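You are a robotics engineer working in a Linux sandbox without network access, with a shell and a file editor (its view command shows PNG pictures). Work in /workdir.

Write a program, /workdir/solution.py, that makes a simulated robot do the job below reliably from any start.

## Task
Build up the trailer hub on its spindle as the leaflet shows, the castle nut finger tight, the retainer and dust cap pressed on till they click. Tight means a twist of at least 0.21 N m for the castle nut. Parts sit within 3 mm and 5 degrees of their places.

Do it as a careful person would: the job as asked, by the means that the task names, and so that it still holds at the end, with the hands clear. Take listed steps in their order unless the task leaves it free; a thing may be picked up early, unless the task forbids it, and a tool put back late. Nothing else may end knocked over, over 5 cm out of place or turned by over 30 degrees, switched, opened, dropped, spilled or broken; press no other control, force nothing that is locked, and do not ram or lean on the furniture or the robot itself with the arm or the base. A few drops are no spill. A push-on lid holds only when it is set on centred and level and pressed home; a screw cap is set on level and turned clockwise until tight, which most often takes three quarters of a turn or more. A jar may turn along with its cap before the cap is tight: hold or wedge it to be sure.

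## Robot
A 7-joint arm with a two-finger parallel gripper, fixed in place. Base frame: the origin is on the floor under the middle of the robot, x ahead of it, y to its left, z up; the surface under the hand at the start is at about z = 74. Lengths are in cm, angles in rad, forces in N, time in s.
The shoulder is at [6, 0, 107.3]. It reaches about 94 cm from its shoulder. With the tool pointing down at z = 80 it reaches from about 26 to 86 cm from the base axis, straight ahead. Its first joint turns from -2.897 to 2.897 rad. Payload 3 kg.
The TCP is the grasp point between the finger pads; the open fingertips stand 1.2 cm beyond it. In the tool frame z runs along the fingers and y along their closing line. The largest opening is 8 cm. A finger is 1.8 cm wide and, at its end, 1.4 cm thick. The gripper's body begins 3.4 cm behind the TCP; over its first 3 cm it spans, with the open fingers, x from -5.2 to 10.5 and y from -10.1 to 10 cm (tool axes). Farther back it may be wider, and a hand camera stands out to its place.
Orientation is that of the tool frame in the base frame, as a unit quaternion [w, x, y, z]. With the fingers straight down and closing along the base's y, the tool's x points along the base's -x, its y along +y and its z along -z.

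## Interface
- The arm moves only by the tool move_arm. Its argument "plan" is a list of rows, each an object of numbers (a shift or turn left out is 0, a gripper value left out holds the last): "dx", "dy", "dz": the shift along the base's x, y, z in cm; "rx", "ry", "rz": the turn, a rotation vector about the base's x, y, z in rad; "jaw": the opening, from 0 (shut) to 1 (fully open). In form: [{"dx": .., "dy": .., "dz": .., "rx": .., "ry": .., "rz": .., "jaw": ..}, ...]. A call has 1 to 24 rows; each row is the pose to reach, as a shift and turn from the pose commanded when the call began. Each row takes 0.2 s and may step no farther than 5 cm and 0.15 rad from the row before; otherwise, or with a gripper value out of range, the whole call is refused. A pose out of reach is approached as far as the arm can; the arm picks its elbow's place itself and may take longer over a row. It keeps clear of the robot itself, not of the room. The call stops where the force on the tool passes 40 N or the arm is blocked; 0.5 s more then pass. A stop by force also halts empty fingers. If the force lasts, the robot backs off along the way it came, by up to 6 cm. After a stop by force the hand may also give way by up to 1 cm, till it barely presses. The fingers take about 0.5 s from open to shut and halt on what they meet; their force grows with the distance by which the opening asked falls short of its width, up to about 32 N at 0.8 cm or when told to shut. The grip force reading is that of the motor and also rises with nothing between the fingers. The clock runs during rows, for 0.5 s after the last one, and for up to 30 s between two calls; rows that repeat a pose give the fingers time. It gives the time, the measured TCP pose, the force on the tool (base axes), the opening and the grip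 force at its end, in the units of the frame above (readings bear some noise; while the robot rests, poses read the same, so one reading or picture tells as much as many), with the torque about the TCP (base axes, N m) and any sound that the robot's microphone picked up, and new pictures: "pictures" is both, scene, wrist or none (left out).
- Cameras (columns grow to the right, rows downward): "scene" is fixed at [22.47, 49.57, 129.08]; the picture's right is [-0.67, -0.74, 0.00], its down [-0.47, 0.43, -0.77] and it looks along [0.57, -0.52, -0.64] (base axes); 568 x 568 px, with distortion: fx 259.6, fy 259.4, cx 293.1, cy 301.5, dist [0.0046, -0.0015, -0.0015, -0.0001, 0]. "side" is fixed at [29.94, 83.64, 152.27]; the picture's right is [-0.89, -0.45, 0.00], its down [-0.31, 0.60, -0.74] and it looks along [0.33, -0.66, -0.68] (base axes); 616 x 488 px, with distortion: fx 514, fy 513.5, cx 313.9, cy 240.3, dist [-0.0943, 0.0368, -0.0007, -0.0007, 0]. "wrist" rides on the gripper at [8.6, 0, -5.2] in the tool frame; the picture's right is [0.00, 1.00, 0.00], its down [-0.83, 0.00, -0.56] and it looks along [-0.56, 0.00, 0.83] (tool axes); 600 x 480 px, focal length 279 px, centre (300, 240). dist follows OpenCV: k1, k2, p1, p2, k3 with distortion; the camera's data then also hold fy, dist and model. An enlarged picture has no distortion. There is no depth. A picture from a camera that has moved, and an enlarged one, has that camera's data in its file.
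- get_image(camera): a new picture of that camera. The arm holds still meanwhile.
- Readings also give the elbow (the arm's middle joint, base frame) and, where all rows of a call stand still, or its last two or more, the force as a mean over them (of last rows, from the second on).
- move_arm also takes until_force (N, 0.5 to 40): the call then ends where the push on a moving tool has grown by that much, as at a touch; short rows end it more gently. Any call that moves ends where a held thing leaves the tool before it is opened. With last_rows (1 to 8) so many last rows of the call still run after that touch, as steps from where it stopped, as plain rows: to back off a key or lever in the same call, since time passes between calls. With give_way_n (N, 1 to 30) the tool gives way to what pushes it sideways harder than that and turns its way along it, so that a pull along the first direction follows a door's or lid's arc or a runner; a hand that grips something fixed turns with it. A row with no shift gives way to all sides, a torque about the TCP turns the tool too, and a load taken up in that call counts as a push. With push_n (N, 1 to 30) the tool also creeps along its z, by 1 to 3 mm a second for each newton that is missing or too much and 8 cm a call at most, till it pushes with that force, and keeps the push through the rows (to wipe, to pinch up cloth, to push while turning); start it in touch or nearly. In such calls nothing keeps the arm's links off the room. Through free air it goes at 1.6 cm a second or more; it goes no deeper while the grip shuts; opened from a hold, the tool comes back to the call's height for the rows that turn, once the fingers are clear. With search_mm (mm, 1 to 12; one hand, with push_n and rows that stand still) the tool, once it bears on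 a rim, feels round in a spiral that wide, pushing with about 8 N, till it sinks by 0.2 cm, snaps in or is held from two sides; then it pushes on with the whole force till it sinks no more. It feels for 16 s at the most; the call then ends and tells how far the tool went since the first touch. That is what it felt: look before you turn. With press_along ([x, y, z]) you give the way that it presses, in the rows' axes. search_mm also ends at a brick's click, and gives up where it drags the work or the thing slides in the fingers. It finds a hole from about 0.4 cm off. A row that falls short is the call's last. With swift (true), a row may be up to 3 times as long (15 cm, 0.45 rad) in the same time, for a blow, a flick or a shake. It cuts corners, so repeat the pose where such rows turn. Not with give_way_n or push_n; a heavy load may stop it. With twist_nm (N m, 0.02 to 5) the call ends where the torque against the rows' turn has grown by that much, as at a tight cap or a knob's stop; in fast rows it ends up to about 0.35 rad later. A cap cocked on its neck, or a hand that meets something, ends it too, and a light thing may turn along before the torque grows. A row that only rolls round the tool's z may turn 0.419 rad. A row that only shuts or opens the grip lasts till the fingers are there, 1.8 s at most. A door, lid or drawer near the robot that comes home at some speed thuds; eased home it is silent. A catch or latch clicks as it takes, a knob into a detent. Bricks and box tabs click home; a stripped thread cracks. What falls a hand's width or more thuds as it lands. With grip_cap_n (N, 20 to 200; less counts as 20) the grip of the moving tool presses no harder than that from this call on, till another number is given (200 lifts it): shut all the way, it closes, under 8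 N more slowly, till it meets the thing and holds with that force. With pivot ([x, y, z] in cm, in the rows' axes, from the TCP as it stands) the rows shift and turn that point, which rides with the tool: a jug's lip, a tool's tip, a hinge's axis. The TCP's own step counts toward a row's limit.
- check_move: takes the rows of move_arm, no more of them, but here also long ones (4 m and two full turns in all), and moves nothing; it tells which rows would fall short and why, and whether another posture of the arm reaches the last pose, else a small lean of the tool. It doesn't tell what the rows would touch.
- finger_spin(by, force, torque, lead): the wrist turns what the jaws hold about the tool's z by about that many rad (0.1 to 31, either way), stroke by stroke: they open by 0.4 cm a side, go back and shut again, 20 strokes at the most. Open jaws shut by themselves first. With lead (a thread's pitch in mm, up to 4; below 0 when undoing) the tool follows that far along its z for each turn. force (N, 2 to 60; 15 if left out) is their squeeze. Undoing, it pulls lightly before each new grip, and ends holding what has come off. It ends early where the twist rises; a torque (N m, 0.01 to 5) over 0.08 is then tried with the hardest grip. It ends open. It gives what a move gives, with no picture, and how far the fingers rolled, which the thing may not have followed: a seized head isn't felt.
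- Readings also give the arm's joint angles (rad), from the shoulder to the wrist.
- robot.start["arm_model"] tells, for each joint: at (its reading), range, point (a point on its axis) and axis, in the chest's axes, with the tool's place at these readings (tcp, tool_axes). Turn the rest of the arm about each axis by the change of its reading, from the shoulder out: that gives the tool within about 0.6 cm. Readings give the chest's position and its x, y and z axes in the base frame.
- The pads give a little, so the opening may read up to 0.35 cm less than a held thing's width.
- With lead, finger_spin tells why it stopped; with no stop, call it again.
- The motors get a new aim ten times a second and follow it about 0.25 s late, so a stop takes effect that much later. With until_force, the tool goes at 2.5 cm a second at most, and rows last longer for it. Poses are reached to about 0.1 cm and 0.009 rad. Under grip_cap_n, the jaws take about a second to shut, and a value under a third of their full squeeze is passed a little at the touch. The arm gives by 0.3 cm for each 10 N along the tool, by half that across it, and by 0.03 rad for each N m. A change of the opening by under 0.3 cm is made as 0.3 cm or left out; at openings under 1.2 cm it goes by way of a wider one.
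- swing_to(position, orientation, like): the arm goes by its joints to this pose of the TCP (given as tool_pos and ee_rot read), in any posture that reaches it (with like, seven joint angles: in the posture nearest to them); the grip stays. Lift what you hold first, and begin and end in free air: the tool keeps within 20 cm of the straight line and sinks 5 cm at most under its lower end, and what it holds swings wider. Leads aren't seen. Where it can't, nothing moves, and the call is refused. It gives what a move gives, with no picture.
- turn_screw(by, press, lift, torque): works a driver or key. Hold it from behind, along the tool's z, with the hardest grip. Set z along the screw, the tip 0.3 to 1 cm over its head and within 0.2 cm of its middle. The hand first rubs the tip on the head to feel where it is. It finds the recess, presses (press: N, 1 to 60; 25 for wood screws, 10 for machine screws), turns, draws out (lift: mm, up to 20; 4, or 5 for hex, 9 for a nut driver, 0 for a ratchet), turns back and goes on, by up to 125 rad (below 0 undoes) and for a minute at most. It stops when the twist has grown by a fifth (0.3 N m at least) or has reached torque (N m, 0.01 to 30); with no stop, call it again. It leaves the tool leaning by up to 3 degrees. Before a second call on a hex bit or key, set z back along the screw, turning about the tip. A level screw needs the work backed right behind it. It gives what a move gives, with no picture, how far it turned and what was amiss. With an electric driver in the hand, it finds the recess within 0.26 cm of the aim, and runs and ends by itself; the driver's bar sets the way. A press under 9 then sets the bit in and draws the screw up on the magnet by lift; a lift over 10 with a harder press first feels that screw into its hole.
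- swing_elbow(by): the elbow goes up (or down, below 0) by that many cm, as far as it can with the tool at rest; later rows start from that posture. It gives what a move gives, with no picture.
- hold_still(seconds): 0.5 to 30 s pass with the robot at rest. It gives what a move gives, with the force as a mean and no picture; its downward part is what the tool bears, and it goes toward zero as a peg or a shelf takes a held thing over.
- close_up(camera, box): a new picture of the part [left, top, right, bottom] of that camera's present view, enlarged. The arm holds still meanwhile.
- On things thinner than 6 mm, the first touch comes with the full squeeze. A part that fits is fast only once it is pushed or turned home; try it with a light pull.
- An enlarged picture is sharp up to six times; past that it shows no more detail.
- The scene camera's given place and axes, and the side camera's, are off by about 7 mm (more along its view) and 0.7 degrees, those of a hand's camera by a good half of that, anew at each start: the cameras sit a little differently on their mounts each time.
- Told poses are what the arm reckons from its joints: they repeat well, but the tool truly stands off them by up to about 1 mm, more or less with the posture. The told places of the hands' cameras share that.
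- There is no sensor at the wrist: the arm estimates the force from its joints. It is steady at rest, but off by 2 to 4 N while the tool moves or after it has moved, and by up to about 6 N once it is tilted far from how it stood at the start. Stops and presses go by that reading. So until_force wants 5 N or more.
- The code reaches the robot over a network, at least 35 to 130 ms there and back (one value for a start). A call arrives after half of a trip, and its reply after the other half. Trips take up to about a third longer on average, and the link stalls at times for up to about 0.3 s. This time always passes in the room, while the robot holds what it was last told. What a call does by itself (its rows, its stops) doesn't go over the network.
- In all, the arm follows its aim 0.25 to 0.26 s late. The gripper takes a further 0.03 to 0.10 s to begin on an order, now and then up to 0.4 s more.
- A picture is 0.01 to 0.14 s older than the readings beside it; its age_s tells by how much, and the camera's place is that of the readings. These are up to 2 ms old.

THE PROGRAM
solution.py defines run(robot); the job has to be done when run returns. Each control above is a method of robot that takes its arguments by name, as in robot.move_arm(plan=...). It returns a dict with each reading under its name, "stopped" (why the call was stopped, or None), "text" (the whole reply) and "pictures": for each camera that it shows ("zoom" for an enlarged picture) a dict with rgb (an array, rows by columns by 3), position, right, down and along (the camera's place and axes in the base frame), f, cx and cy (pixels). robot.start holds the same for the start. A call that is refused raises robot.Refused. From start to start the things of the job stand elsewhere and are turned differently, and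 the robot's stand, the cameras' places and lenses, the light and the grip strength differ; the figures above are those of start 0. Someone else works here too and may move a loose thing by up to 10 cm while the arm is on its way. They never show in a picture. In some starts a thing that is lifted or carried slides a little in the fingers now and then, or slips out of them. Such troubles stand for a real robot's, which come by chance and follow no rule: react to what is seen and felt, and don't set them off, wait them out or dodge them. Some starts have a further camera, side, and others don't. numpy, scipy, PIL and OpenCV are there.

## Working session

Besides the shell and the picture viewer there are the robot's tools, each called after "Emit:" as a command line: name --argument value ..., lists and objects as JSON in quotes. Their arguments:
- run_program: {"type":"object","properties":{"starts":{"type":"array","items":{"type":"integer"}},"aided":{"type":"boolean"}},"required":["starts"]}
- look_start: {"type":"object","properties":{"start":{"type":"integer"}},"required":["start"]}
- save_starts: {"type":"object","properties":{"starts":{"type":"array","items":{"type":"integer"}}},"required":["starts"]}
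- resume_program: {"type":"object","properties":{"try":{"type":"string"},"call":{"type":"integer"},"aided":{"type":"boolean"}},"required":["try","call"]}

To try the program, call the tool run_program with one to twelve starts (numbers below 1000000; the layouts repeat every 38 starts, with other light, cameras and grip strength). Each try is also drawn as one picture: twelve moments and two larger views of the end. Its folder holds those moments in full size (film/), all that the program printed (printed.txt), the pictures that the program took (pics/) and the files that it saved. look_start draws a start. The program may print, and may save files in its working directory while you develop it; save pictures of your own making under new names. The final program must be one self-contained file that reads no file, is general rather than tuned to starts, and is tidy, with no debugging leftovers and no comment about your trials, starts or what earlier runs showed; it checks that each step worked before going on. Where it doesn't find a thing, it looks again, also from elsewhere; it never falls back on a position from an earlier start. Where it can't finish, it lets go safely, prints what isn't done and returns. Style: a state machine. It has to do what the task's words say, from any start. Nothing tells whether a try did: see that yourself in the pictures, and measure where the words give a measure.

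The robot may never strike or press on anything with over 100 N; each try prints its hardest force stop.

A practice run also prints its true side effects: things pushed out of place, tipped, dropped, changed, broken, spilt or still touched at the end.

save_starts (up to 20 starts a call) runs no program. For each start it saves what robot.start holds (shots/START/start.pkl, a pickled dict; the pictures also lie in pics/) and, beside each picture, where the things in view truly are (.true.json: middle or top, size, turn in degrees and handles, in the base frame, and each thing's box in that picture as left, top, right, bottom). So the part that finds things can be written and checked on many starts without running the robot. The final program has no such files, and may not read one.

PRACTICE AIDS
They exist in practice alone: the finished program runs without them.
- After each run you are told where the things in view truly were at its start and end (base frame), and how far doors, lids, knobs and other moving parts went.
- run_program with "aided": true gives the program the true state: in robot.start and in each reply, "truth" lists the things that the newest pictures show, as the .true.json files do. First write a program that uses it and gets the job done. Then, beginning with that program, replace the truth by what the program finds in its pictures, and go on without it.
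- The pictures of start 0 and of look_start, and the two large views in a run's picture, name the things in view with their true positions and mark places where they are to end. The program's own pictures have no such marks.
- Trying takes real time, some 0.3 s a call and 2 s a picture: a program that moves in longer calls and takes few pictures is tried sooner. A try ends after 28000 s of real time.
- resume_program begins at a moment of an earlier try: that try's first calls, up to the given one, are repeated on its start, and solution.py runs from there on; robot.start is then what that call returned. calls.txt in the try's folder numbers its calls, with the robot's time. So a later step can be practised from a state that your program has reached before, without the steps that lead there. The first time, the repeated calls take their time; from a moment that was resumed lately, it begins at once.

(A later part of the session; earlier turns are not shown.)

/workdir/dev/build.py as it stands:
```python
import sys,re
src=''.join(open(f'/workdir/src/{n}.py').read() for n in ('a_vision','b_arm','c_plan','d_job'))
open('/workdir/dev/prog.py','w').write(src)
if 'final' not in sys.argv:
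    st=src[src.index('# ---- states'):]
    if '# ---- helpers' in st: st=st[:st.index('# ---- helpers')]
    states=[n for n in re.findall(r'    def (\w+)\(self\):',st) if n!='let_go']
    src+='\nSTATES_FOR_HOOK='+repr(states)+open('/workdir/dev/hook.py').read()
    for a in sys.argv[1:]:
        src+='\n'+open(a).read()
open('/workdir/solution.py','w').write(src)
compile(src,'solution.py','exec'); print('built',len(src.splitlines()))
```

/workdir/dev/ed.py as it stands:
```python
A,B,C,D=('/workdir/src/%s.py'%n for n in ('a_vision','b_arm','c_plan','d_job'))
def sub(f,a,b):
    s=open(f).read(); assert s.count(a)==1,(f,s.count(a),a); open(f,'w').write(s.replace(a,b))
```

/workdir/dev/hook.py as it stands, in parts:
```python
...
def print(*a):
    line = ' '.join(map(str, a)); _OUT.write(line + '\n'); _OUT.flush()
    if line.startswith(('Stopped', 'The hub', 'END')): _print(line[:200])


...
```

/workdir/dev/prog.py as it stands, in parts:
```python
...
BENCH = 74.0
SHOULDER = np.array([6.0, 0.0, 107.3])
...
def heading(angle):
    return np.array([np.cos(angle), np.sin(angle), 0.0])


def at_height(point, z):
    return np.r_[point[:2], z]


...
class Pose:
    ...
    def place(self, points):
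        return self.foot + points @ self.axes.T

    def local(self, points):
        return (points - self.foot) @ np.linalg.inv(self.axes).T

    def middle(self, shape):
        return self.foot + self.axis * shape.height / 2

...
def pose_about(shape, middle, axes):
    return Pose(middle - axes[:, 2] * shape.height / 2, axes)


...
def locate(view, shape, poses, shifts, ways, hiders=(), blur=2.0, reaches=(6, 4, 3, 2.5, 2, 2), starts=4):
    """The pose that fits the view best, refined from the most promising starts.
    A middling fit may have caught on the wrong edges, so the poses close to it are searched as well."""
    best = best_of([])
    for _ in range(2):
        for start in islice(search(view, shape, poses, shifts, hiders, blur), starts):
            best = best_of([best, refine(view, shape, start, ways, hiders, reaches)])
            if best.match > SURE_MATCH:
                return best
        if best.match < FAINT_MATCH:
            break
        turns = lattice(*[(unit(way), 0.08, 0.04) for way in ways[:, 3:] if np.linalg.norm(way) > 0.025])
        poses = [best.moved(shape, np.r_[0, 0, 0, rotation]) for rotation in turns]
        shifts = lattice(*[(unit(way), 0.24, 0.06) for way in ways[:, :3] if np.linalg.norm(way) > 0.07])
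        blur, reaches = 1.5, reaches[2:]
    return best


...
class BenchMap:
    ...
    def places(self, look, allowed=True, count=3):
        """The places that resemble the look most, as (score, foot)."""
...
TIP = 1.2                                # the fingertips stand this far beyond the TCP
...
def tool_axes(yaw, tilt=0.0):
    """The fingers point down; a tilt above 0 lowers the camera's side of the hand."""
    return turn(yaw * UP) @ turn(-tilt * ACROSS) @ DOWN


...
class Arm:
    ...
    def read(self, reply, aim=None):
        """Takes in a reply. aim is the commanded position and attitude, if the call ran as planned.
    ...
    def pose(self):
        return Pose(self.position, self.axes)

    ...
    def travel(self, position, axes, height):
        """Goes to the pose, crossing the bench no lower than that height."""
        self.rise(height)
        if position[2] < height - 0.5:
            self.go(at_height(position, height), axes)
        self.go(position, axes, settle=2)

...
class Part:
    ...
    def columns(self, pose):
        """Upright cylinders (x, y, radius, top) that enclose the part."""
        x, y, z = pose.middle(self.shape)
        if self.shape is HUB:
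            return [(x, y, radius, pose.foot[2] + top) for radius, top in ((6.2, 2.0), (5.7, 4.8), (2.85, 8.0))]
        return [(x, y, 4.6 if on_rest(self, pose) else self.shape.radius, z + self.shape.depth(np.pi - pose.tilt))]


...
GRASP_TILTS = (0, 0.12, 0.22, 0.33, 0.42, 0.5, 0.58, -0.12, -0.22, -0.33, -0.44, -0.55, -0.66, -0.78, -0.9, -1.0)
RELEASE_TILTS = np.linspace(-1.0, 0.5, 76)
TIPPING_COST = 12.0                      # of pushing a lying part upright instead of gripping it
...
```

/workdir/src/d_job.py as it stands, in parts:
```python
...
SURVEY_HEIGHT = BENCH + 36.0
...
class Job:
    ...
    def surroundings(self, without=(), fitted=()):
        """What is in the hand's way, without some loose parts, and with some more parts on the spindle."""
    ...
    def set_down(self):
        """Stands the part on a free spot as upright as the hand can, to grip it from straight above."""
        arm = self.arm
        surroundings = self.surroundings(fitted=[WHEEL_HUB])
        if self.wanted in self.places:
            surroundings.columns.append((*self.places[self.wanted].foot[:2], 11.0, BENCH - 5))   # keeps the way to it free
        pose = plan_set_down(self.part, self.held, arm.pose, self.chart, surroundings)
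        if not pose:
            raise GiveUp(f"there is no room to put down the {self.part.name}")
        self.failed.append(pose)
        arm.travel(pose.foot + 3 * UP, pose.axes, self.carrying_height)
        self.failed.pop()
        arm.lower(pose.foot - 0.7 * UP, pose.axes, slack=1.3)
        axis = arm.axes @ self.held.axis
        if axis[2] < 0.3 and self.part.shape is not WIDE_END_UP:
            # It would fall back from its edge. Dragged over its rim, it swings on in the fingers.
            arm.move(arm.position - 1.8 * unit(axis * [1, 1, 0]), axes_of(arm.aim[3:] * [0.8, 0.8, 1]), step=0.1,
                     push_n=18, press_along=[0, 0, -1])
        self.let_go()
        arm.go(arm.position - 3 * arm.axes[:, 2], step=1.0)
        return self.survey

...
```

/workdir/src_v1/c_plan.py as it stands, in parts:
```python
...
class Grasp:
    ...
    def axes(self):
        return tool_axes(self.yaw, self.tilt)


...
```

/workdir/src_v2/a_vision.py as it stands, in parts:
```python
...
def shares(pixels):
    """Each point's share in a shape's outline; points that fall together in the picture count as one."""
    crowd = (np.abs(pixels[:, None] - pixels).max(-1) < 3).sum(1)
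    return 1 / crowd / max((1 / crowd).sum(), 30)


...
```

View /workdir/runs/088_start118/film.png

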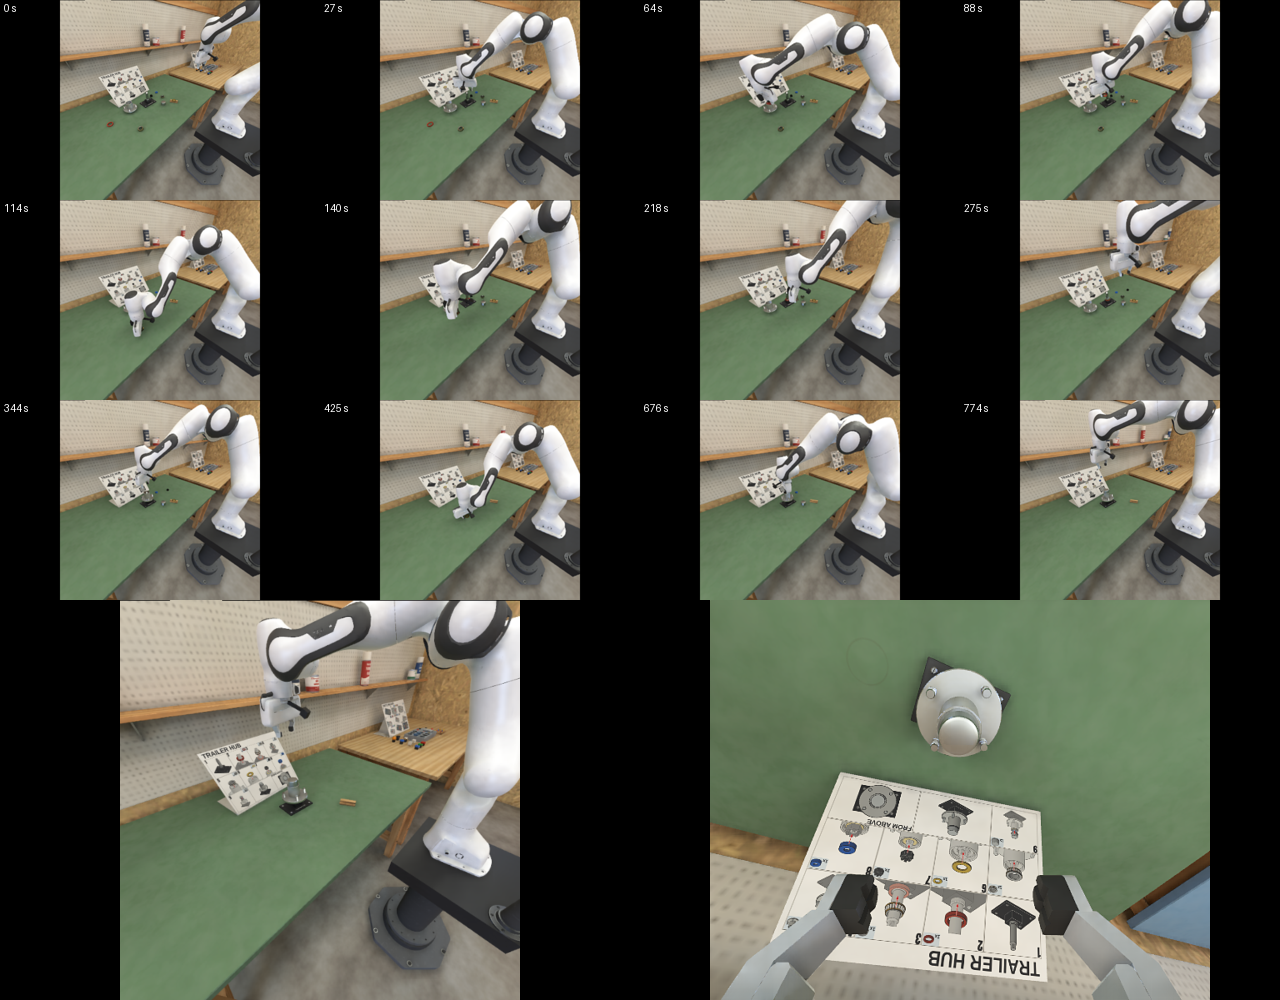

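```bash
cd /workdir && sed -n '/^\[23[0-9]\]/,/^\[300\]/p' runs/088_start118/dev.txt | cut -c1-170 | grep -v "fallen.* m 0\.[0-4]" | head -40; echo ....; grep -n "snap\|inspect\|press " -A0 runs/088_start125/dev.txt | tail -8 | cut -c1-200; echo ....; for s in 121 122 127; do python - <<EOF
import re
T=open('runs/088_start$s/dev.txt').read().splitlines()
print($s,[ (l.split()[0],l.split()[1]) for l in T if l.strip().startswith('fallen')][:30])
EOF
done
```

```text
[231] t=364.5 put_on spindle washer p [67.99 24.96 92.16] op 3.65 held [-0.02 -0.04  1.14] [-0.01 -0.02 -1.  ]
      233 move_arm {'until_force': 6} p [67.86, 24.98, 87.79] F [1.3, -0.2, -0.6] op 3.63 {"row 6: touch; the commanded pose now lies on the row's line, as far 
[233] t=369.6 release spindle washer p [67.86 24.98 87.79] op 3.63 held [-0.02 -0.04  1.14] [-0.01 -0.02 -1.  ]
[235] t=371.5 inspect spindle washer p [67.9  24.97 87.8 ] op 6.14
    fit[63] WASHER [67.98 24.94 86.81] tilt 2.1 m 0.37 
    fit[64] WASHER [67.87 24.87 86.66] tilt 21.7 m 0.91 
    fit[65] WASHER [68.08 24.86 86.89] tilt 2.1 m 0.27 
    fit[66] WASHER [67.96 24.81 86.65] tilt 21.9 m 0.88 
[242] t=381.4 take_off spindle washer p [68.06 24.85 94.11] op 6.14
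[249] t=401.2 set_down spindle washer p [68.01 24.88 89.74] op 3.68 held [0.08 0.   1.06] [-0.38 -0.   -0.93]
      252 move_arm {} p [53.09, 37.26, 78.38] F [3.6, 0.0, -0.3] op 0.0 {'row 6: the held thing left the tool'}
   !! Interrupted stopped in row 6: the held thing left the tool; the commanded pose is now the measured one
[252] t=405.6 recover spindle washer p [53.09 37.26 78.38] op 0.0 held [0.08 0.   1.06] [-0.38 -0.   -0.93]
[254] t=408.3 survey spindle washer p [53.02 37.2  93.03] op 6.06
    fit[68] WASHER [53.14 37.21 74.06] tilt 0.0 m 0.85 
[258] t=411.9 choose spindle washer p [ 43.98  24.84 110.06] op 6.06
[258] t=411.9 approach spindle washer p [ 43.98  24.84 110.06] op 6.06
    fit[69] WASHER [53.1  37.36 74.05] tilt 0.0 m 0.89 
    grasp roll -0.79 tilt -0.00 shift [0.   0.   0.85] cost 0.3 direct True
[262] t=418.2 grip spindle washer p [53.12 37.27 82.04] op 5.76
    fit[70] WASHER [53.06 37.37 73.99] tilt 0.0 m 0.96 
      266 move_arm {'until_force': 6} p [53.07, 37.34, 75.32] F [0.5, -0.8, 0.5] op 5.75 {"row 6: touch; the commanded pose now lies on the row's line, as far 
[268] t=427.4 carry spindle washer p [53.06 37.39 77.35] op 3.67 held [0.02 0.   1.33] [-0. -0. -1.]
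    fit[71] WASHER [67.99 24.92 90.76] tilt 0.4 m 0.93 
[271] t=431.1 put_on spindle washer p [67.99 24.91 92.1 ] op 3.67 held [-0.   -0.    1.34] [-0. -0. -1.]
      273 move_arm {'until_force': 6} p [67.91, 24.93, 87.94] F [1.5, -0.5, 0.0] op 3.67 {"row 7: touch; the commanded pose now lies on the row's line, as far 
    fit[72] WASHER [66.95 24.45 85.47] tilt 25.8 m 0.50 
[274] t=436.1 carry spindle washer p [67.91 24.93 87.94] op 3.67 held [-0.   -0.    1.34] [-0. -0. -1.]
    fit[73] WASHER [68.21 24.94 90.66] tilt 20.4 m 0.78 
[277] t=439.7 set_down spindle washer p [68.03 24.94 92.09] op 3.67 held [-0.17 -0.06  1.43] [-0.35  0.02 -0.94]
      280 move_arm {'until_force': 6} p [43.05, 25.04, 75.51] F [3.2, -0.6, -2.1] op 3.67 {"row 15: touch; the commanded pose now lies on the row's line, as far
[283] t=452.5 survey spindle washer p [42.12 24.37 78.25] op 6.07
    fit[75] WASHER [43.53 25.19 74.02] tilt 0.0 m 0.58 
    fit[76] WASHER [43.55 25.19 73.95] tilt 0.0 m 0.59 
    fallen[76] WASHER [43.46 25.19 74.46] tilt 18.6 m 0.59 
    fallen[76] WASHER [43.53 25.19 74.15] tilt 22.0 m 0.56 
    fit[81] WASHER [43.52 25.2  74.09] tilt 0.0 m 0.88 
[297] t=500.1 choose spindle washer p [ 31.98  42.94 110.03] op 6.07
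[297] t=500.1 approach spindle washer p [ 31.98  42.94 110.03] op 6.07
    fit[82] WASHER [43.4  25.2  73.98] tilt 0.0 m 0.93 
....
--
147:      251 move_arm {'push_n': 20, 'press_along': [0, 0, -1], 'give_way_n': 3} p [62.88, 30.0, 88.65] F [-3.8, -2.1, 18.3] op 3.22 {'heard': 'snap'}
--
150:[254] t=510.5 inspect nut retainer p [62.78 29.95 88.67] op 5.61
--
163:[274] t=538.8 press dust cap p [62.9  29.97 88.15] op 4.62 held [0.49 0.   2.35] [-0.21  0.   -0.98]
--
166:[277] t=543.0 inspect dust cap p [62.93 29.98 88.25] op 7.01
....
121 [('fallen[28]', 'HUB'), ('fallen[33]', 'HUB'), ('fallen[33]', 'HUB'), ('fallen[34]', 'HUB'), ('fallen[35]', 'HUB')]
122 [('fallen[32]', 'HUB'), ('fallen[37]', 'HUB'), ('fallen[37]', 'HUB'), ('fallen[38]', 'HUB'), ('fallen[39]', 'HUB')]
127 [('fallen[20]', 'HUB'), ('fallen[20]', 'HUB'), ('fallen[21]', 'HUB'), ('fallen[22]', 'HUB'), ('fallen[71]', 'CAP'), ('fallen[72]', 'CAP'), ('fallen[78]', 'CAP'), ('fallen[79]', 'CAP')]
```

```bash
cd /workdir && sed -n 158,168p runs/088_start125/dev.txt | cut -c1-210; for s in 121 122 127; do echo == $s; grep "HUB\|hub" runs/088_start$s/dev.txt | cut -c1-120 | head -22; done
```

```text
    fit[67] CAP [54.86 15.56 73.92] tilt 0.0 m 0.99 
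[269] t=529.4 carry dust cap p [54.83 15.56 78.36] op 4.62 held [ 0.54 -0.    2.39] [-0.22  0.   -0.98]
    fit[68] CAP [62.5  29.84 90.11] tilt 11.9 m 0.83 
[272] t=532.8 put_on dust cap p [62.93 30.07 92.47] op 4.62 held [0.49 0.   2.35] [-0.21  0.   -0.98]
      274 move_arm {'until_force': 6} p [62.9, 29.97, 88.15] F [0.0, 0.0, 0.8] op 4.62 {"row 15: touch; the commanded pose now lies on the row's line, as far
[274] t=538.8 press dust cap p [62.9  29.97 88.15] op 4.62 held [0.49 0.   2.35] [-0.21  0.   -0.98]
      275 move_arm {'push_n': 1, 'press_along': [0, 0, -1], 'give_way_n': 3} p [62.9, 29.97, 88.15] F [-0.3, 0.0, 0.7] op 4.62 {}
[275] t=541.0 release dust cap p [62.9  29.97 88.15] op 4.62 held [0.49 0.   2.35] [-0.21  0.   -0.98]
[277] t=543.0 inspect dust cap p [62.93 29.98 88.25] op 7.01
    fit[69] CAP [62.92 29.97 85.76] tilt 0.2 m 0.95 
[280] t=545.4 finish dust cap p [62.93 30.09 94.12] op 7.01
== 121
    fit[13] HUB [68.01 54.06 74.05] tilt 0.0 m 0.74 
[74] t=109.6 approach wheel hub p [ 44.01  29.98 110.03] op 6.67
    fit[28] HUB [69.06 53.49 73.99] tilt 0.0 m 0.07 
    fallen[28] HUB [70.1  55.48 80.36] tilt 119.0 m 0.15 
[78] t=116.5 survey wheel hub p [68.04 54.07 87.32] op 7.68
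    fit[30] HUB [76.33 52.68 74.04] tilt 0.0 m 0.55 
    fit[31] HUB [87.35 41.04 74.03] tilt 0.0 m 0.08 
    fit[32] HUB [82.16 28.25 74.01] tilt 0.0 m 0.10 
    fit[33] HUB [76.34 52.69 74.02] tilt 0.0 m 0.55 
    fallen[33] HUB [74.15 52.37 74.32] tilt 10.2 m 0.23 
    fallen[33] HUB [77.29 53.19 80.55] tilt 106.7 m 0.20 
    fit[34] HUB [87.34 41.04 74.02] tilt 0.0 m 0.08 
    fallen[34] HUB [82.44 41.77 74.82] tilt 18.6 m 0.17 
    fit[35] HUB [81.86 28.37 74.01] tilt 0.0 m 0.12 
    fallen[35] HUB [79.51 29.48 74.86] tilt 18.2 m 0.14 
    fit[37] HUB [76.33 52.67 74.  ] tilt 0.0 m 0.92 
[90] t=207.4 choose wheel hub p [ 65.99  30.06 109.96] op 7.68
[90] t=207.4 approach wheel hub p [ 65.99  30.06 109.96] op 7.68
    fit[38] HUB [76.36 52.73 73.98] tilt 0.0 m 0.85 
[94] t=216.0 grip wheel hub p [76.34 52.69 87.32] op 7.68
    fit[39] HUB [76.35 52.75 73.94] tilt 0.0 m 0.77 
[100] t=225.9 set_down wheel hub p [76.33 52.72 82.06] op 5.7 held [ 3.   -0.01  5.51] [-0.48  0.   -0.88]
== 122
    fit[13] HUB [70.32 41.31 73.96] tilt 0.0 m 0.85 
[87] t=120.7 approach wheel hub p [ 39.07   9.99 109.93] op 6.74
    fit[32] HUB [70.66 40.91 73.98] tilt 0.0 m 0.11 
    fallen[32] HUB [71.75 37.75 80.52] tilt 118.5 m 0.07 
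[91] t=127.9 survey wheel hub p [70.3  41.33 87.27] op 7.74
    fit[34] HUB [77.51 38.86 73.94] tilt 0.0 m 0.26 
    fit[35] HUB [81.7  18.06 74.02] tilt 0.0 m 0.07 
    fit[36] HUB [80.44  7.74 73.94] tilt 0.0 m 0.10 
    fit[37] HUB [77.5  38.85 73.95] tilt 0.0 m 0.26 
    fallen[37] HUB [77.11 38.46 80.48] tilt 121.0 m 0.15 
    fallen[37] HUB [71.17 33.39 79.38] tilt 69.8 m 0.17 
    fit[38] HUB [81.73 18.07 74.01] tilt 0.0 m 0.07 
    fallen[38] HUB [85.61 14.78 80.54] tilt 120.5 m 0.08 
    fit[39] HUB [80.73  7.44 73.97] tilt 0.0 m 0.09 
    fallen[39] HUB [75.05  7.22 74.89] tilt 18.6 m 0.12 
    fit[41] HUB [77.52 38.87 73.99] tilt 0.0 m 0.95 
[104] t=219.1 choose wheel hub p [ 61.12   9.99 110.02] op 7.74
[104] t=219.1 approach wheel hub p [ 61.12   9.99 110.02] op 7.74
    fit[42] HUB [77.57 38.92 73.97] tilt 0.0 m 0.91 
[108] t=229.8 grip wheel hub p [77.51 38.91 87.32] op 7.74
    fit[43] HUB [77.54 38.91 73.97] tilt 0.0 m 0.95 
[114] t=239.9 set_down wheel hub p [77.44 38.93 82.16] op 5.7 held [ 0.73 -0.    6.23] [-0.12  0.   -0.99]
== 127
    fit[13] HUB [74.42 23.49 74.08] tilt 0.0 m 0.35 
    fit[14] HUB [84.98 12.2  74.01] tilt 0.0 m 0.05 
    fit[15] HUB [ 82.37 -11.63  74.02] tilt 0.0 m 0.18 
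    fit[20] HUB [74.49 23.53 74.02] tilt 0.0 m 0.35 
    fallen[20] HUB [73.23 24.19 80.46] tilt 120.2 m 0.14 
    fallen[20] HUB [75.6  23.84 80.55] tilt 107.5 m 0.23 
    fit[21] HUB [84.84 12.17 74.  ] tilt 0.0 m 0.06 
    fallen[21] HUB [81.3  12.32 74.41] tilt 8.4 m 0.16 
    fit[22] HUB [ 82.57 -11.37  74.  ] tilt 0.0 m 0.15 
    fallen[22] HUB [82.03 -9.12 74.83] tilt 18.4 m 0.20 
    fit[24] HUB [74.52 23.52 74.03] tilt 0.0 m 0.94 
[104] t=206.3 approach wheel hub p [ 39.05  -0.06 109.97] op 5.17
    fit[40] HUB [74.57 23.5  73.98] tilt 0.0 m 0.86 
[108] t=215.6 grip wheel hub p [74.53 23.58 87.32] op 7.68
    fit[41] HUB [74.55 23.49 73.95] tilt 0.0 m 0.95 
[114] t=225.8 carry wheel hub p [74.5  23.45 82.2 ] op 5.7 held [0.   0.02 6.31] [-0. -0. -1.]
    fit[42] HUB [63.01  0.02 90.12] tilt 0.4 m 0.91 
[117] t=229.7 put_on wheel hub p [62.99  0.01 96.45] op 5.7 held [-0.02  0.    6.33] [-0. -0. -1.]
[121] t=242.7 release wheel hub p [62.98  0.05 84.62] op 5.7 held [-0.02  0.    6.33] [-0. -0. -1.]
[123] t=244.6 inspect wheel hub p [63.    0.04 84.63] op 8.02
    fit[43] HUB [63.06 -0.02 78.3 ] tilt 0.1 m 0.86 
[126] t=246.9 survey wheel hub p [63.05 -0.01 94.12] op 8.02
```

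```bash
cd /workdir && cp -r src src_v4 && awk 'length>120{print FILENAME": "FNR": "$0}' src/*.py; python - <<'EOF'
import ast,re
src=open('/workdir/dev/prog.py').read()
t=ast.parse(src)
names=set()
for n in ast.walk(t):
    if isinstance(n,(ast.FunctionDef,ast.ClassDef)): names.add(n.name)
for n in t.body:
    if isinstance(n,ast.Assign):
        for x in ast.walk(n.targets[0]):
            if isinstance(x,ast.Name): names.add(x.id)
    if isinstance(n,(ast.Import,ast.ImportFrom)):
        for a in n.names: names.add(a.asname or a.name)
print([n for n in names if len(re.findall(r'\b'+n+r'\b',src))<2])
for f in ast.walk(t):
    if isinstance(f,ast.FunctionDef):
        st={x.id for x in ast.walk(f) if isinstance(x,ast.Name) and isinstance(x.ctx,ast.Store)}|{a.arg for a in f.args.args}
        ld={x.id for x in ast.walk(f) if isinstance(x,ast.Name) and isinstance(x.ctx,ast.Load)}
        if st-ld-{'_','self'}: print(f.name,st-ld)
attrs=set(re.findall(r'self\.(\w+)',src)); print([a for a in attrs if len(re.findall(r'\b'+a+r'\b',src))<2])
EOF
```

```text
src/a_vision.py: 110:         self.above, self.below = ([np.vstack(column) for column in zip(*side)] for side in (edges, under_edges or edges))
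src/a_vision.py: 140:     profile = [(2.4, 0), (2.85, 0), (2.85, 1.2), (6.1, 1.2), (6.2, 1.3), (6.2, 2.05), (2.85, 2.05), (2.85, 8.0), (2.4, 8.0)]
src/a_vision.py: 308:         return points[seen], tangents[seen], shares / max(shares.sum(), 30) * min(2 * seen.sum() / max(facing.sum(), 1), 1)
src/b_arm.py: 70:             if not self.read(self.robot.move_arm(plan=[{"jaw": float(np.clip(opening / 8, 0, 1))}]), self.aim)["stopped"]:
src/c_plan.py: 94:     return np.maximum(TIP * cosine + 0.9 * sine, np.where(tilt < 0, 5.15 * sine - 4.4 * cosine, 9.75 * sine - 5.05 * cosine))
src/c_plan.py: 178:     yaws, tilts, shorts = np.array(list(product(facing + np.arange(24) * np.pi / 12, GRASP_TILTS, (0, 0.4, 0.8, 1.2)))).T
src/d_job.py: 63:         return [part for part in self.todo if part not in self.places and (self.tries[part] < 3 or part is self.todo[0])]
src/d_job.py: 259:                 self.arm.travel(at_height(SHOULDER + 33 * heading(angle), SURVEY_HEIGHT), tool_axes(angle), SURVEY_HEIGHT)
src/d_job.py: 390:             surroundings.columns.append((*self.places[self.wanted].foot[:2], 11.0, BENCH - 5))   # keeps the way to it free
src/d_job.py: 554:         self.held = pose_about(part.shape, arm.pose.local(place.middle(part.shape)) * [1, 0, 1], arm.axes.T @ place.axes)
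[]
[]
```

```bash
cd /workdir && cat > /tmp/e1.py <<'EOF'
import sys; sys.path.insert(0,'/workdir/dev')
from ed import *
sub(A,'''        self.above, self.below = ([np.vstack(column) for column in zip(*side)] for side in (edges, under_edges or edges))
''','''        self.above = [np.vstack(column) for column in zip(*edges)]
        self.below = [np.vstack(column) for column in zip(*(under_edges or edges))]
''')
sub(A,'''(6.2, 2.05), (2.85, 2.05), (2.85, 8.0), (2.4, 8.0)]''','''(6.2, 2.05), (2.85, 2.05),
               (2.85, 8.0), (2.4, 8.0)]''')
sub(A,'''        return points[seen], tangents[seen], shares / max(shares.sum(), 30) * min(2 * seen.sum() / max(facing.sum(), 1), 1)
''','''        weight = min(2 * seen.sum() / max(facing.sum(), 1), 1)
        return points[seen], tangents[seen], weight * shares / max(shares.sum(), 30)
''')
sub(B,'''        for _ in range(2):
            if not self.read(self.robot.move_arm(plan=[{"jaw": float(np.clip(opening / 8, 0, 1))}]), self.aim)["stopped"]:
''','''        plan = [{"jaw": float(np.clip(opening / 8, 0, 1))}]
        for _ in range(2):
            if not self.read(self.robot.move_arm(plan=plan), self.aim)["stopped"]:
''')
sub(C,'''    return np.maximum(TIP * cosine + 0.9 * sine, np.where(tilt < 0, 5.15 * sine - 4.4 * cosine, 9.75 * sine - 5.05 * cosine))
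''','''    body = np.where(tilt < 0, 5.15 * sine - 4.4 * cosine, 9.75 * sine - 5.05 * cosine)
    return np.maximum(TIP * cosine + 0.9 * sine, body)
''')
sub(C,'''    yaws, tilts, shorts = np.array(list(product(facing + np.arange(24) * np.pi / 12, GRASP_TILTS, (0, 0.4, 0.8, 1.2)))).T
''','''    yaws, tilts, shorts = np.array(list(product(facing + np.arange(24) * np.pi / 12, GRASP_TILTS, GRASP_SHORTS))).T
''')
sub(C,'''RELEASE_TILTS =''','''GRASP_SHORTS = (0, 0.4, 0.8, 1.2)        # a tilted hand may stay this far short of the part's middle
RELEASE_TILTS =''')
sub(D,'''        return [part for part in self.todo if part not in self.places and (self.tries[part] < 3 or part is self.todo[0])]
''','''        return [part for part in self.todo
                if part not in self.places and (self.tries[part] < 3 or part is self.todo[0])]
''')
sub(D,'''                self.arm.travel(at_height(SHOULDER + 33 * heading(angle), SURVEY_HEIGHT), tool_axes(angle), SURVEY_HEIGHT)
''','''                viewpoint = at_height(SHOULDER + 33 * heading(angle), SURVEY_HEIGHT)
                self.arm.travel(viewpoint, tool_axes(angle), SURVEY_HEIGHT)
''')
sub(D,'''        if self.wanted in self.places:
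            surroundings.columns.append((*self.places[self.wanted].foot[:2], 11.0, BENCH - 5))   # keeps the way to it free
''','''        if self.wanted in self.places:   # the way to the part that is due has to stay free
            surroundings.columns.append((*self.places[self.wanted].foot[:2], 11.0, BENCH - 5))
''')
sub(D,'''        self.held = pose_about(part.shape, arm.pose.local(place.middle(part.shape)) * [1, 0, 1], arm.axes.T @ place.axes)
''','''        middle = arm.pose.local(place.middle(part.shape)) * [1, 0, 1]
        self.held = pose_about(part.shape, middle, arm.axes.T @ place.axes)
''')
EOF
python /tmp/e1.py && sed -i 's/^CPU_GUARD = .*/CPU_GUARD = 1500/' dev/hook.py && python dev/build.py && awk 'length>120{print FILENAME": "FNR": "length}' src/*.py
```

```text
built 1641
```

Emit:
run_program --starts '[128,129,130,131,132,133,152,153,154,155,156,157]'

```text
start 128: the program ran to its end; ended at 603 s after 319 calls; force stops 0; side effects: none; picture: runs/089_start128/film.png
truly, at the start (base frame, cm): grease seal middle [55.6, 35.6, 74.4], turned -74.0 degrees; taper bearing middle [79.9, 24.6, 74.7], turned -159.0 degrees; wheel hub middle [73.3, 37.9, 78.0], turned -127.0 degrees; taper bearing middle [58.7, -0.1, 74.8], turned 125.0 degrees; spindle washer middle [69.3, -3.9, 75.7], turned 106.0 degrees; castle nut middle [51.1, 20.3, 74.9], turned -121.0 degrees; nut retainer middle [70.5, 10.0, 74.5], turned -119.0 degrees; dust cap middle [37.9, 0.0, 75.6], turned 163.0 degrees
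truly, at the end (base frame, cm): grease seal middle [63.0, 20.0, 78.2], turned -95.0 degrees; taper bearing middle [63.0, 20.0, 79.5], turned -135.0 degrees; wheel hub middle [63.0, 20.1, 82.4], turned -161.0 degrees; taper bearing middle [63.0, 20.0, 85.0], turned 139.0 degrees; spindle washer middle [63.0, 20.0, 85.9], turned 113.0 degrees; castle nut middle [63.0, 20.0, 86.9], turned -142.0 degrees; nut retainer middle [63.0, 20.0, 88.0], turned 160.0 degrees; dust cap middle [63.0, 20.1, 87.4], turned -173.0 degrees; leaflet middle [95.4, 19.6, 87.3], turned -92.0 degrees; washer rest middle [69.3, -3.9, 74.8], turned 16.0 degrees
The hub is built up.
END t 603.0 calls 318 pictures 80 cpu 62

start 129: the program ran to its end; ended at 531 s after 264 calls; force stops 0; side effects: none; picture: runs/089_start129/film.png
truly, at the start (base frame, cm): grease seal middle [46.6, 38.4, 74.4], turned 101.0 degrees; taper bearing middle [72.8, 32.5, 74.7], turned -28.0 degrees; wheel hub middle [53.2, 21.0, 78.0], turned 45.0 degrees; taper bearing middle [51.1, 2.8, 74.8], turned 68.0 degrees; spindle washer middle [60.1, 3.0, 75.7], turned 119.0 degrees; castle nut middle [74.0, 25.6, 74.9], turned 44.0 degrees; nut retainer middle [71.2, 11.6, 74.5], turned -52.0 degrees; dust cap middle [70.8, -2.7, 75.6], turned -162.0 degrees
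truly, at the end (base frame, cm): grease seal middle [63.0, 20.0, 78.2], turned 78.0 degrees; taper bearing middle [63.0, 20.0, 79.5], turned 23.0 degrees; wheel hub middle [63.0, 20.1, 82.4], turned -71.0 degrees; taper bearing middle [63.0, 20.0, 85.0], turned 85.0 degrees; spindle washer middle [62.9, 20.0, 85.9], turned 96.0 degrees; castle nut middle [63.0, 20.0, 86.9], turned -143.0 degrees; nut retainer middle [63.0, 20.0, 88.0], turned -147.0 degrees; dust cap middle [63.0, 20.1, 87.4], turned -140.0 degrees; washer rest middle [60.1, 3.0, 74.8], turned 29.0 degrees; leaflet middle [91.8, 20.2, 87.3], turned -85.0 degrees
The hub is built up.
END t 530.7 calls 264 pictures 67 cpu 40

start 130: the program ran to its end; ended at 517 s after 267 calls; force stops 0; side effects: none; picture: runs/089_start130/film.png
truly, at the start (base frame, cm): grease seal middle [80.3, 28.8, 74.4], turned 106.0 degrees; taper bearing middle [61.0, 36.8, 74.7], turned -61.0 degrees; wheel hub middle [78.2, 41.8, 78.0], turned -101.0 degrees; taper bearing middle [52.4, 8.8, 74.8], turned 100.0 degrees; spindle washer middle [55.2, -3.4, 75.7], turned 71.0 degrees; castle nut middle [55.5, 25.6, 74.9], turned -36.0 degrees; nut retainer middle [79.6, 18.4, 74.5], turned -98.0 degrees; dust cap middle [73.1, -1.4, 75.6], turned 127.0 degrees; washer rest middle [55.2, -3.4, 74.8], turned -19.0 degrees
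truly, at the end (base frame, cm): grease seal middle [68.0, 20.0, 78.2], turned 37.0 degrees; taper bearing middle [68.0, 20.0, 79.5], turned -67.0 degrees; wheel hub middle [68.0, 20.0, 82.4], turned -73.0 degrees; taper bearing middle [68.0, 20.0, 85.0], turned 112.0 degrees; spindle washer middle [68.0, 20.1, 85.9], turned 109.0 degrees; castle nut middle [68.0, 20.0, 86.9], turned -24.0 degrees; nut retainer middle [68.0, 20.0, 88.0], turned 127.0 degrees; dust cap middle [68.0, 20.0, 87.4], turned 146.0 degrees; leaflet middle [101.3, 16.6, 87.3], turned -90.0 degrees; washer rest middle [55.2, -3.4, 74.8], turned -19.0 degrees
The hub is built up.
END t 516.8 calls 267 pictures 68 cpu 41

start 131: the program ran to its end; ended at 833 s after 382 calls; force stops 1, the hardest at 40 N; side effects: none; picture: runs/089_start131/film.png
truly, at the start (base frame, cm): grease seal middle [44.2, 42.7, 74.4], turned 52.0 degrees; taper bearing middle [74.1, 55.8, 74.7], turned 160.0 degrees; wheel hub middle [72.3, 36.4, 78.0], turned -109.0 degrees; taper bearing middle [49.6, 17.8, 74.8], turned 110.0 degrees; spindle washer middle [67.9, 5.0, 75.7], turned 106.0 degrees; castle nut middle [49.6, 31.7, 74.9], turned -158.0 degrees; nut retainer middle [47.6, 3.2, 74.5], turned -28.0 degrees; dust cap middle [67.9, 21.6, 75.6], turned -107.0 degrees; washer rest middle [67.9, 5.0, 74.8], turned 16.0 degrees
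truly, at the end (base frame, cm): grease seal middle [63.0, 35.0, 78.2], turned 73.0 degrees; taper bearing middle [63.0, 35.0, 79.5], turned -45.0 degrees; wheel hub middle [63.0, 35.0, 82.4], turned 122.0 degrees; taper bearing middle [63.0, 35.0, 85.0], turned 117.0 degrees; spindle washer middle [63.0, 35.0, 85.9], turned 125.0 degrees; castle nut middle [63.0, 35.0, 86.9], turned -130.0 degrees; nut retainer middle [63.0, 35.0, 88.0], turned -2.0 degrees; dust cap middle [63.0, 35.0, 87.4], turned -71.0 degrees; leaflet middle [95.2, 34.2, 87.3], turned -90.0 degrees
The hub is built up.
END t 832.8 calls 382 pictures 112 cpu 249

start 132: the program ran to its end; ended at 566 s after 266 calls; force stops 0; side effects: none; picture: runs/089_start132/film.png
truly, at the start (base frame, cm): grease seal middle [54.3, -1.5, 74.4], turned -167.0 degrees; taper bearing middle [59.0, 29.6, 74.7], turned 52.0 degrees; wheel hub middle [76.6, 20.8, 78.0], turned -166.0 degrees; taper bearing middle [42.2, -15.9, 74.8], turned 53.0 degrees; spindle washer middle [44.7, -31.8, 75.7], turned 76.0 degrees; castle nut middle [67.3, 1.2, 74.9], turned 101.0 degrees; nut retainer middle [77.1, -16.4, 74.5], turned 8.0 degrees; dust cap middle [64.7, -36.4, 75.6], turned -134.0 degrees; washer rest middle [44.7, -31.8, 74.8], turned -14.0 degrees
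truly, at the end (base frame, cm): grease seal middle [63.0, -10.0, 78.2], turned -158.0 degrees; taper bearing middle [63.0, -10.0, 79.5], turned 23.0 degrees; wheel hub middle [63.0, -10.0, 82.4], turned 170.0 degrees; taper bearing middle [63.0, -10.0, 85.0], turned 67.0 degrees; spindle washer middle [62.9, -10.0, 85.9], turned 81.0 degrees; castle nut middle [63.0, -10.0, 86.9], turned -177.0 degrees; nut retainer middle [63.0, -10.0, 88.0], turned 8.0 degrees; dust cap middle [63.0, -10.0, 87.4], turned -111.0 degrees; leaflet middle [93.8, -18.4, 87.3], turned -91.0 degrees
The hub is built up.
END t 566.3 calls 266 pictures 73 cpu 139

start 133: the program crashed; ended at 1060 s after 207 calls; force stops 0; side effects: none; picture: runs/089_start133/film.png
truly, at the start (base frame, cm): grease seal middle [68.0, 38.6, 74.4], turned 10.0 degrees; taper bearing middle [59.1, 20.1, 74.7], turned 85.0 degrees; wheel hub middle [72.4, 18.3, 78.0], turned -57.0 degrees; taper bearing middle [67.1, -14.6, 74.8], turned 104.0 degrees; spindle washer middle [58.3, -24.3, 75.7], turned 94.0 degrees; castle nut middle [55.7, 7.7, 74.9], turned -90.0 degrees; nut retainer middle [68.3, -38.4, 74.5], turned -141.0 degrees; dust cap middle [75.7, 0.5, 75.6], turned 152.0 degrees
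truly, at the end (base frame, cm): grease seal middle [63.0, 0.0, 78.2], turned -12.0 degrees; taper bearing middle [63.0, 0.0, 79.5], turned 90.0 degrees; wheel hub middle [61.7, 30.0, 78.0], turned 111.0 degrees; taper bearing middle [67.1, -14.6, 74.8], turned 104.0 degrees; spindle washer middle [58.3, -24.3, 75.7], turned 94.0 degrees; castle nut middle [46.0, 15.2, 74.9], turned -8.0 degrees; nut retainer middle [68.3, -38.4, 74.5], turned -141.0 degrees; dust cap middle [45.7, -15.1, 75.6], turned 175.0 degrees; washer rest middle [58.3, -24.3, 74.8], turned 4.0 degrees; leaflet middle [94.3, 1.6, 87.3], turned -89.0 degrees
END t 652.7 calls 207 pictures 106 cpu 1512
Traceback (most recent call last):
  File "solution.py", line 963, in run
    state = state()
  File "solution.py", line 1621, in state
    return f(self)
  File "solution.py", line 1228, in hunt
    poses = [self.sight_loose([part], Pose(spot), 1.8)[1] for spot in spots]
             ~~~~~~~~~~~~~~~~^^^^^^^^^^^^^^^^^^^^^^^^^
  File "solution.py", line 1081, in sight_loose
    view, point = self.eye.close(shape, guess, reach + (3.5 if shape is WASHER else 1.0)), guess.middle(shape)
                  ~~~~~~~~~~~~~~^^^^^^^^^^^^^^^^^^^^^^^^^^^^^^^^^^^^^^^^^^^^^^^^^^^^^^^^^
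  File "solution.py", line 647, in close
    reply = self.arm.robot.close_up(camera="wrist", box=[int(v) for v in (*corner, *(corner + box))])
  File "solution.py", line 1555, in call
    if _tm.process_time() > CPU_GUARD: raise SystemError('cpu guard')
                                       ^^^^^^^^^^^^^^^^^^^^^^^^^^^^^^
SystemError: cpu guard

During handling of the above exception, another exception occurred:

Traceback (most recent call last):
  File "solution.py", line 1638, in run
    job.run()
    ~~~~~~~^^
  File "solution.py", line 968, in run
    self.stop(reason)
    ~~~~~~~~~^^^^^^^^
  File "solution.py", line 1511, in stop
    self.let_go()
    ~~~~~~~~~~~^^
  File "solution.py", line 1489, in let_go
    arm.jaws(self.part.width + 2.3)
    ~~~~~~~~^^^^^^^^^^^^^^^^^^^^^^^
  File "solution.py", line 553, in jaws
    if not self.read(self.robot.move_arm(plan=plan), self.aim)["stopped"]:
                     ~~~~~~~~~~~~~~~~~~~^^^^^^^^^^^
  File "solution.py", line 1555, in call
    if _tm.process_time() > CPU_GUARD: raise SystemError('cpu guard')
                                       ^^^^^^^^^^^^^^^^^^^^^^^^^^^^^^
SystemError: cpu guard

start 152: the program ran to its end; ended at 519 s after 265 calls; force stops 0; side effects: none; picture: runs/089_start152/film.png
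truly, at the start (base frame, cm): grease seal middle [65.9, 40.1, 74.4], turned -76.0 degrees; taper bearing middle [54.8, 38.3, 74.7], turned -135.0 degrees; wheel hub middle [78.3, 21.4, 78.0], turned 174.0 degrees; taper bearing middle [53.0, 20.4, 74.8], turned 64.0 degrees; spindle washer middle [68.8, 8.2, 75.7], turned 73.0 degrees; castle nut middle [72.2, 47.2, 74.9], turned 79.0 degrees; nut retainer middle [51.6, 10.5, 74.5], turned 12.0 degrees; dust cap middle [79.3, 34.3, 75.6], turned 13.0 degrees
truly, at the end (base frame, cm): grease seal middle [68.0, 25.0, 78.2], turned -108.0 degrees; taper bearing middle [68.0, 25.0, 79.5], turned -157.0 degrees; wheel hub middle [68.0, 25.0, 82.4], turned 22.0 degrees; taper bearing middle [68.0, 25.0, 85.0], turned 64.0 degrees; spindle washer middle [68.0, 25.0, 85.9], turned 111.0 degrees; castle nut middle [68.0, 25.0, 86.9], turned 40.0 degrees; nut retainer middle [68.0, 25.0, 88.0], turned 20.0 degrees; dust cap middle [68.0, 25.0, 87.4], turned -170.0 degrees; washer rest middle [68.8, 8.2, 74.8], turned -17.0 degrees; leaflet middle [100.6, 30.0, 87.3], turned -90.0 degrees
The hub is built up.
END t 518.9 calls 265 pictures 67 cpu 41

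start 153: the program ran to its end; ended at 439 s after 221 calls; force stops 0; side effects: none; picture: runs/089_start153/film.png
truly, at the start (base frame, cm): grease seal middle [69.4, 35.9, 74.4], turned 91.0 degrees; taper bearing middle [60.6, 42.9, 74.7], turned -8.0 degrees; wheel hub middle [75.8, 15.2, 78.0], turned 92.0 degrees; taper bearing middle [59.8, 5.9, 74.8], turned 68.0 degrees; spindle washer middle [61.0, -11.3, 75.7], turned 106.0 degrees; castle nut middle [44.8, -8.5, 74.9], turned 111.0 degrees; nut retainer middle [69.5, -5.3, 74.5], turned -105.0 degrees; dust cap middle [48.8, 25.2, 75.6], turned 141.0 degrees
truly, at the end (base frame, cm): grease seal middle [63.0, 20.1, 78.2], turned 78.0 degrees; taper bearing middle [63.0, 20.0, 79.5], turned -21.0 degrees; wheel hub middle [63.0, 20.0, 82.4], turned -163.0 degrees; taper bearing middle [63.0, 20.1, 85.0], turned 19.0 degrees; spindle washer middle [63.0, 20.0, 85.9], turned 112.0 degrees; castle nut middle [63.0, 20.0, 86.9], turned -177.0 degrees; nut retainer middle [63.0, 20.0, 88.0], turned -87.0 degrees; dust cap middle [63.0, 20.1, 87.4], turned 144.0 degrees; leaflet middle [94.9, 25.5, 87.3], turned -86.0 degrees
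The hub is built up.
END t 438.5 calls 221 pictures 59 cpu 33

start 154: the program ran to its end; ended at 537 s after 270 calls; force stops 1, the hardest at 40 N; side effects: none; picture: runs/089_start154/film.png
truly, at the start (base frame, cm): grease seal middle [55.1, 32.2, 74.4], turned 101.0 degrees; taper bearing middle [62.5, 47.6, 74.7], turned -86.0 degrees; wheel hub middle [76.5, 46.9, 78.0], turned -140.0 degrees; taper bearing middle [70.5, 10.1, 74.8], turned 80.0 degrees; spindle washer middle [52.8, 9.9, 75.7], turned 76.0 degrees; castle nut middle [85.8, 24.8, 74.9], turned 40.0 degrees; nut retainer middle [83.3, 14.3, 74.5], turned -83.0 degrees; dust cap middle [58.3, 40.2, 75.6], turned 18.0 degrees
truly, at the end (base frame, cm): grease seal middle [68.0, 30.0, 78.2], turned 97.0 degrees; taper bearing middle [68.0, 30.0, 79.5], turned -89.0 degrees; wheel hub middle [68.0, 30.1, 82.4], turned -156.0 degrees; taper bearing middle [67.9, 30.0, 85.0], turned 94.0 degrees; spindle washer middle [67.9, 30.0, 85.9], turned 116.0 degrees; castle nut middle [68.0, 30.0, 86.9], turned 8.0 degrees; nut retainer middle [68.0, 30.0, 88.0], turned -68.0 degrees; dust cap middle [68.0, 30.1, 87.4], turned 67.0 degrees; leaflet middle [99.6, 31.5, 87.3], turned -90.0 degrees; washer rest middle [52.8, 9.9, 74.8], turned -14.0 degrees
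The hub is built up.
END t 536.7 calls 270 pictures 69 cpu 49

start 155: the program ran to its end; ended at 513 s after 266 calls; force stops 0; side effects: none; picture: runs/089_start155/film.png
truly, at the start (base frame, cm): grease seal middle [26.3, 52.5, 74.4], turned 145.0 degrees; taper bearing middle [45.5, 38.4, 74.7], turned -41.0 degrees; wheel hub middle [42.9, 67.7, 78.0], turned 139.0 degrees; taper bearing middle [61.6, 29.0, 74.8], turned 113.0 degrees; spindle washer middle [78.9, 23.4, 75.7], turned 103.0 degrees; castle nut middle [80.2, 47.1, 74.9], turned -51.0 degrees; nut retainer middle [53.2, 33.1, 74.5], turned -17.0 degrees; dust cap middle [70.0, 35.1, 75.6], turned -154.0 degrees
truly, at the end (base frame, cm): grease seal middle [58.7, 44.5, 78.2], turned 124.0 degrees; taper bearing middle [58.7, 44.5, 79.5], turned -45.0 degrees; wheel hub middle [58.7, 44.6, 82.4], turned 130.0 degrees; taper bearing middle [58.7, 44.5, 85.0], turned 89.0 degrees; spindle washer middle [58.7, 44.5, 85.9], turned 131.0 degrees; castle nut middle [58.7, 44.5, 86.9], turned -63.0 degrees; nut retainer middle [58.7, 44.5, 88.0], turned -41.0 degrees; dust cap middle [58.7, 44.6, 87.4], turned -143.0 degrees; leaflet middle [82.2, 67.3, 87.3], turned -44.0 degrees
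The hub is built up.
END t 512.6 calls 266 pictures 65 cpu 35

start 156: the program ran to its end; ended at 526 s after 264 calls; force stops 0; side effects: none; picture: runs/089_start156/film.png
truly, at the start (base frame, cm): grease seal middle [66.5, 63.1, 74.4], turned 159.0 degrees; taper bearing middle [45.8, 48.9, 74.7], turned 113.0 degrees; wheel hub middle [71.3, 42.7, 78.0], turned 101.0 degrees; taper bearing middle [64.2, 8.1, 74.8], turned 107.0 degrees; spindle washer middle [50.3, 5.1, 75.7], turned 119.0 degrees; castle nut middle [74.9, 15.3, 74.9], turned 175.0 degrees; nut retainer middle [76.6, 6.0, 74.5], turned 111.0 degrees; dust cap middle [54.8, 16.0, 75.6], turned 9.0 degrees
truly, at the end (base frame, cm): grease seal middle [68.0, 25.0, 78.2], turned -26.0 degrees; taper bearing middle [68.0, 25.0, 79.5], turned 90.0 degrees; wheel hub middle [68.0, 25.1, 82.4], turned 112.0 degrees; taper bearing middle [67.9, 25.0, 85.0], turned 90.0 degrees; spindle washer middle [68.0, 25.0, 85.9], turned 112.0 degrees; castle nut middle [68.0, 25.0, 86.9], turned 39.0 degrees; nut retainer middle [68.0, 25.0, 88.0], turned 129.0 degrees; dust cap middle [68.0, 25.1, 87.4], turned 13.0 degrees; leaflet middle [94.1, 30.2, 87.3], turned -81.0 degrees; washer rest middle [50.3, 5.1, 74.8], turned 29.0 degrees
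The hub is built up.
END t 526.3 calls 264 pictures 67 cpu 42

start 157: the program ran to its end; ended at 553 s after 291 calls; force stops 0; side effects: none; picture: runs/089_start157/film.png
truly, at the start (base frame, cm): grease seal middle [57.5, 43.0, 74.4], turned -35.0 degrees; taper bearing middle [74.3, 48.7, 74.7], turned 77.0 degrees; wheel hub middle [72.7, 35.6, 78.0], turned 163.0 degrees; taper bearing middle [47.2, 4.4, 74.8], turned 101.0 degrees; spindle washer middle [56.7, -8.6, 75.7], turned 71.0 degrees; castle nut middle [60.9, -19.3, 74.9], turned 131.0 degrees; nut retainer middle [80.3, 10.0, 74.5], turned 47.0 degrees; dust cap middle [48.6, 19.0, 75.6], turned -47.0 degrees
truly, at the end (base frame, cm): grease seal middle [63.0, 20.0, 78.2], turned -65.0 degrees; taper bearing middle [63.0, 20.0, 79.5], turned 94.0 degrees; wheel hub middle [63.0, 20.0, 82.4], turned 107.0 degrees; taper bearing middle [63.0, 20.0, 85.0], turned 112.0 degrees; spindle washer middle [63.0, 20.0, 85.9], turned 111.0 degrees; castle nut middle [63.0, 20.0, 86.9], turned -159.0 degrees; nut retainer middle [63.0, 20.0, 88.0], turned 49.0 degrees; dust cap middle [63.0, 20.0, 87.5], turned -52.0 degrees; leaflet middle [95.4, 11.1, 87.3], turned -87.0 degrees
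The hub is built up.
END t 552.8 calls 291 pictures 76 cpu 43
```

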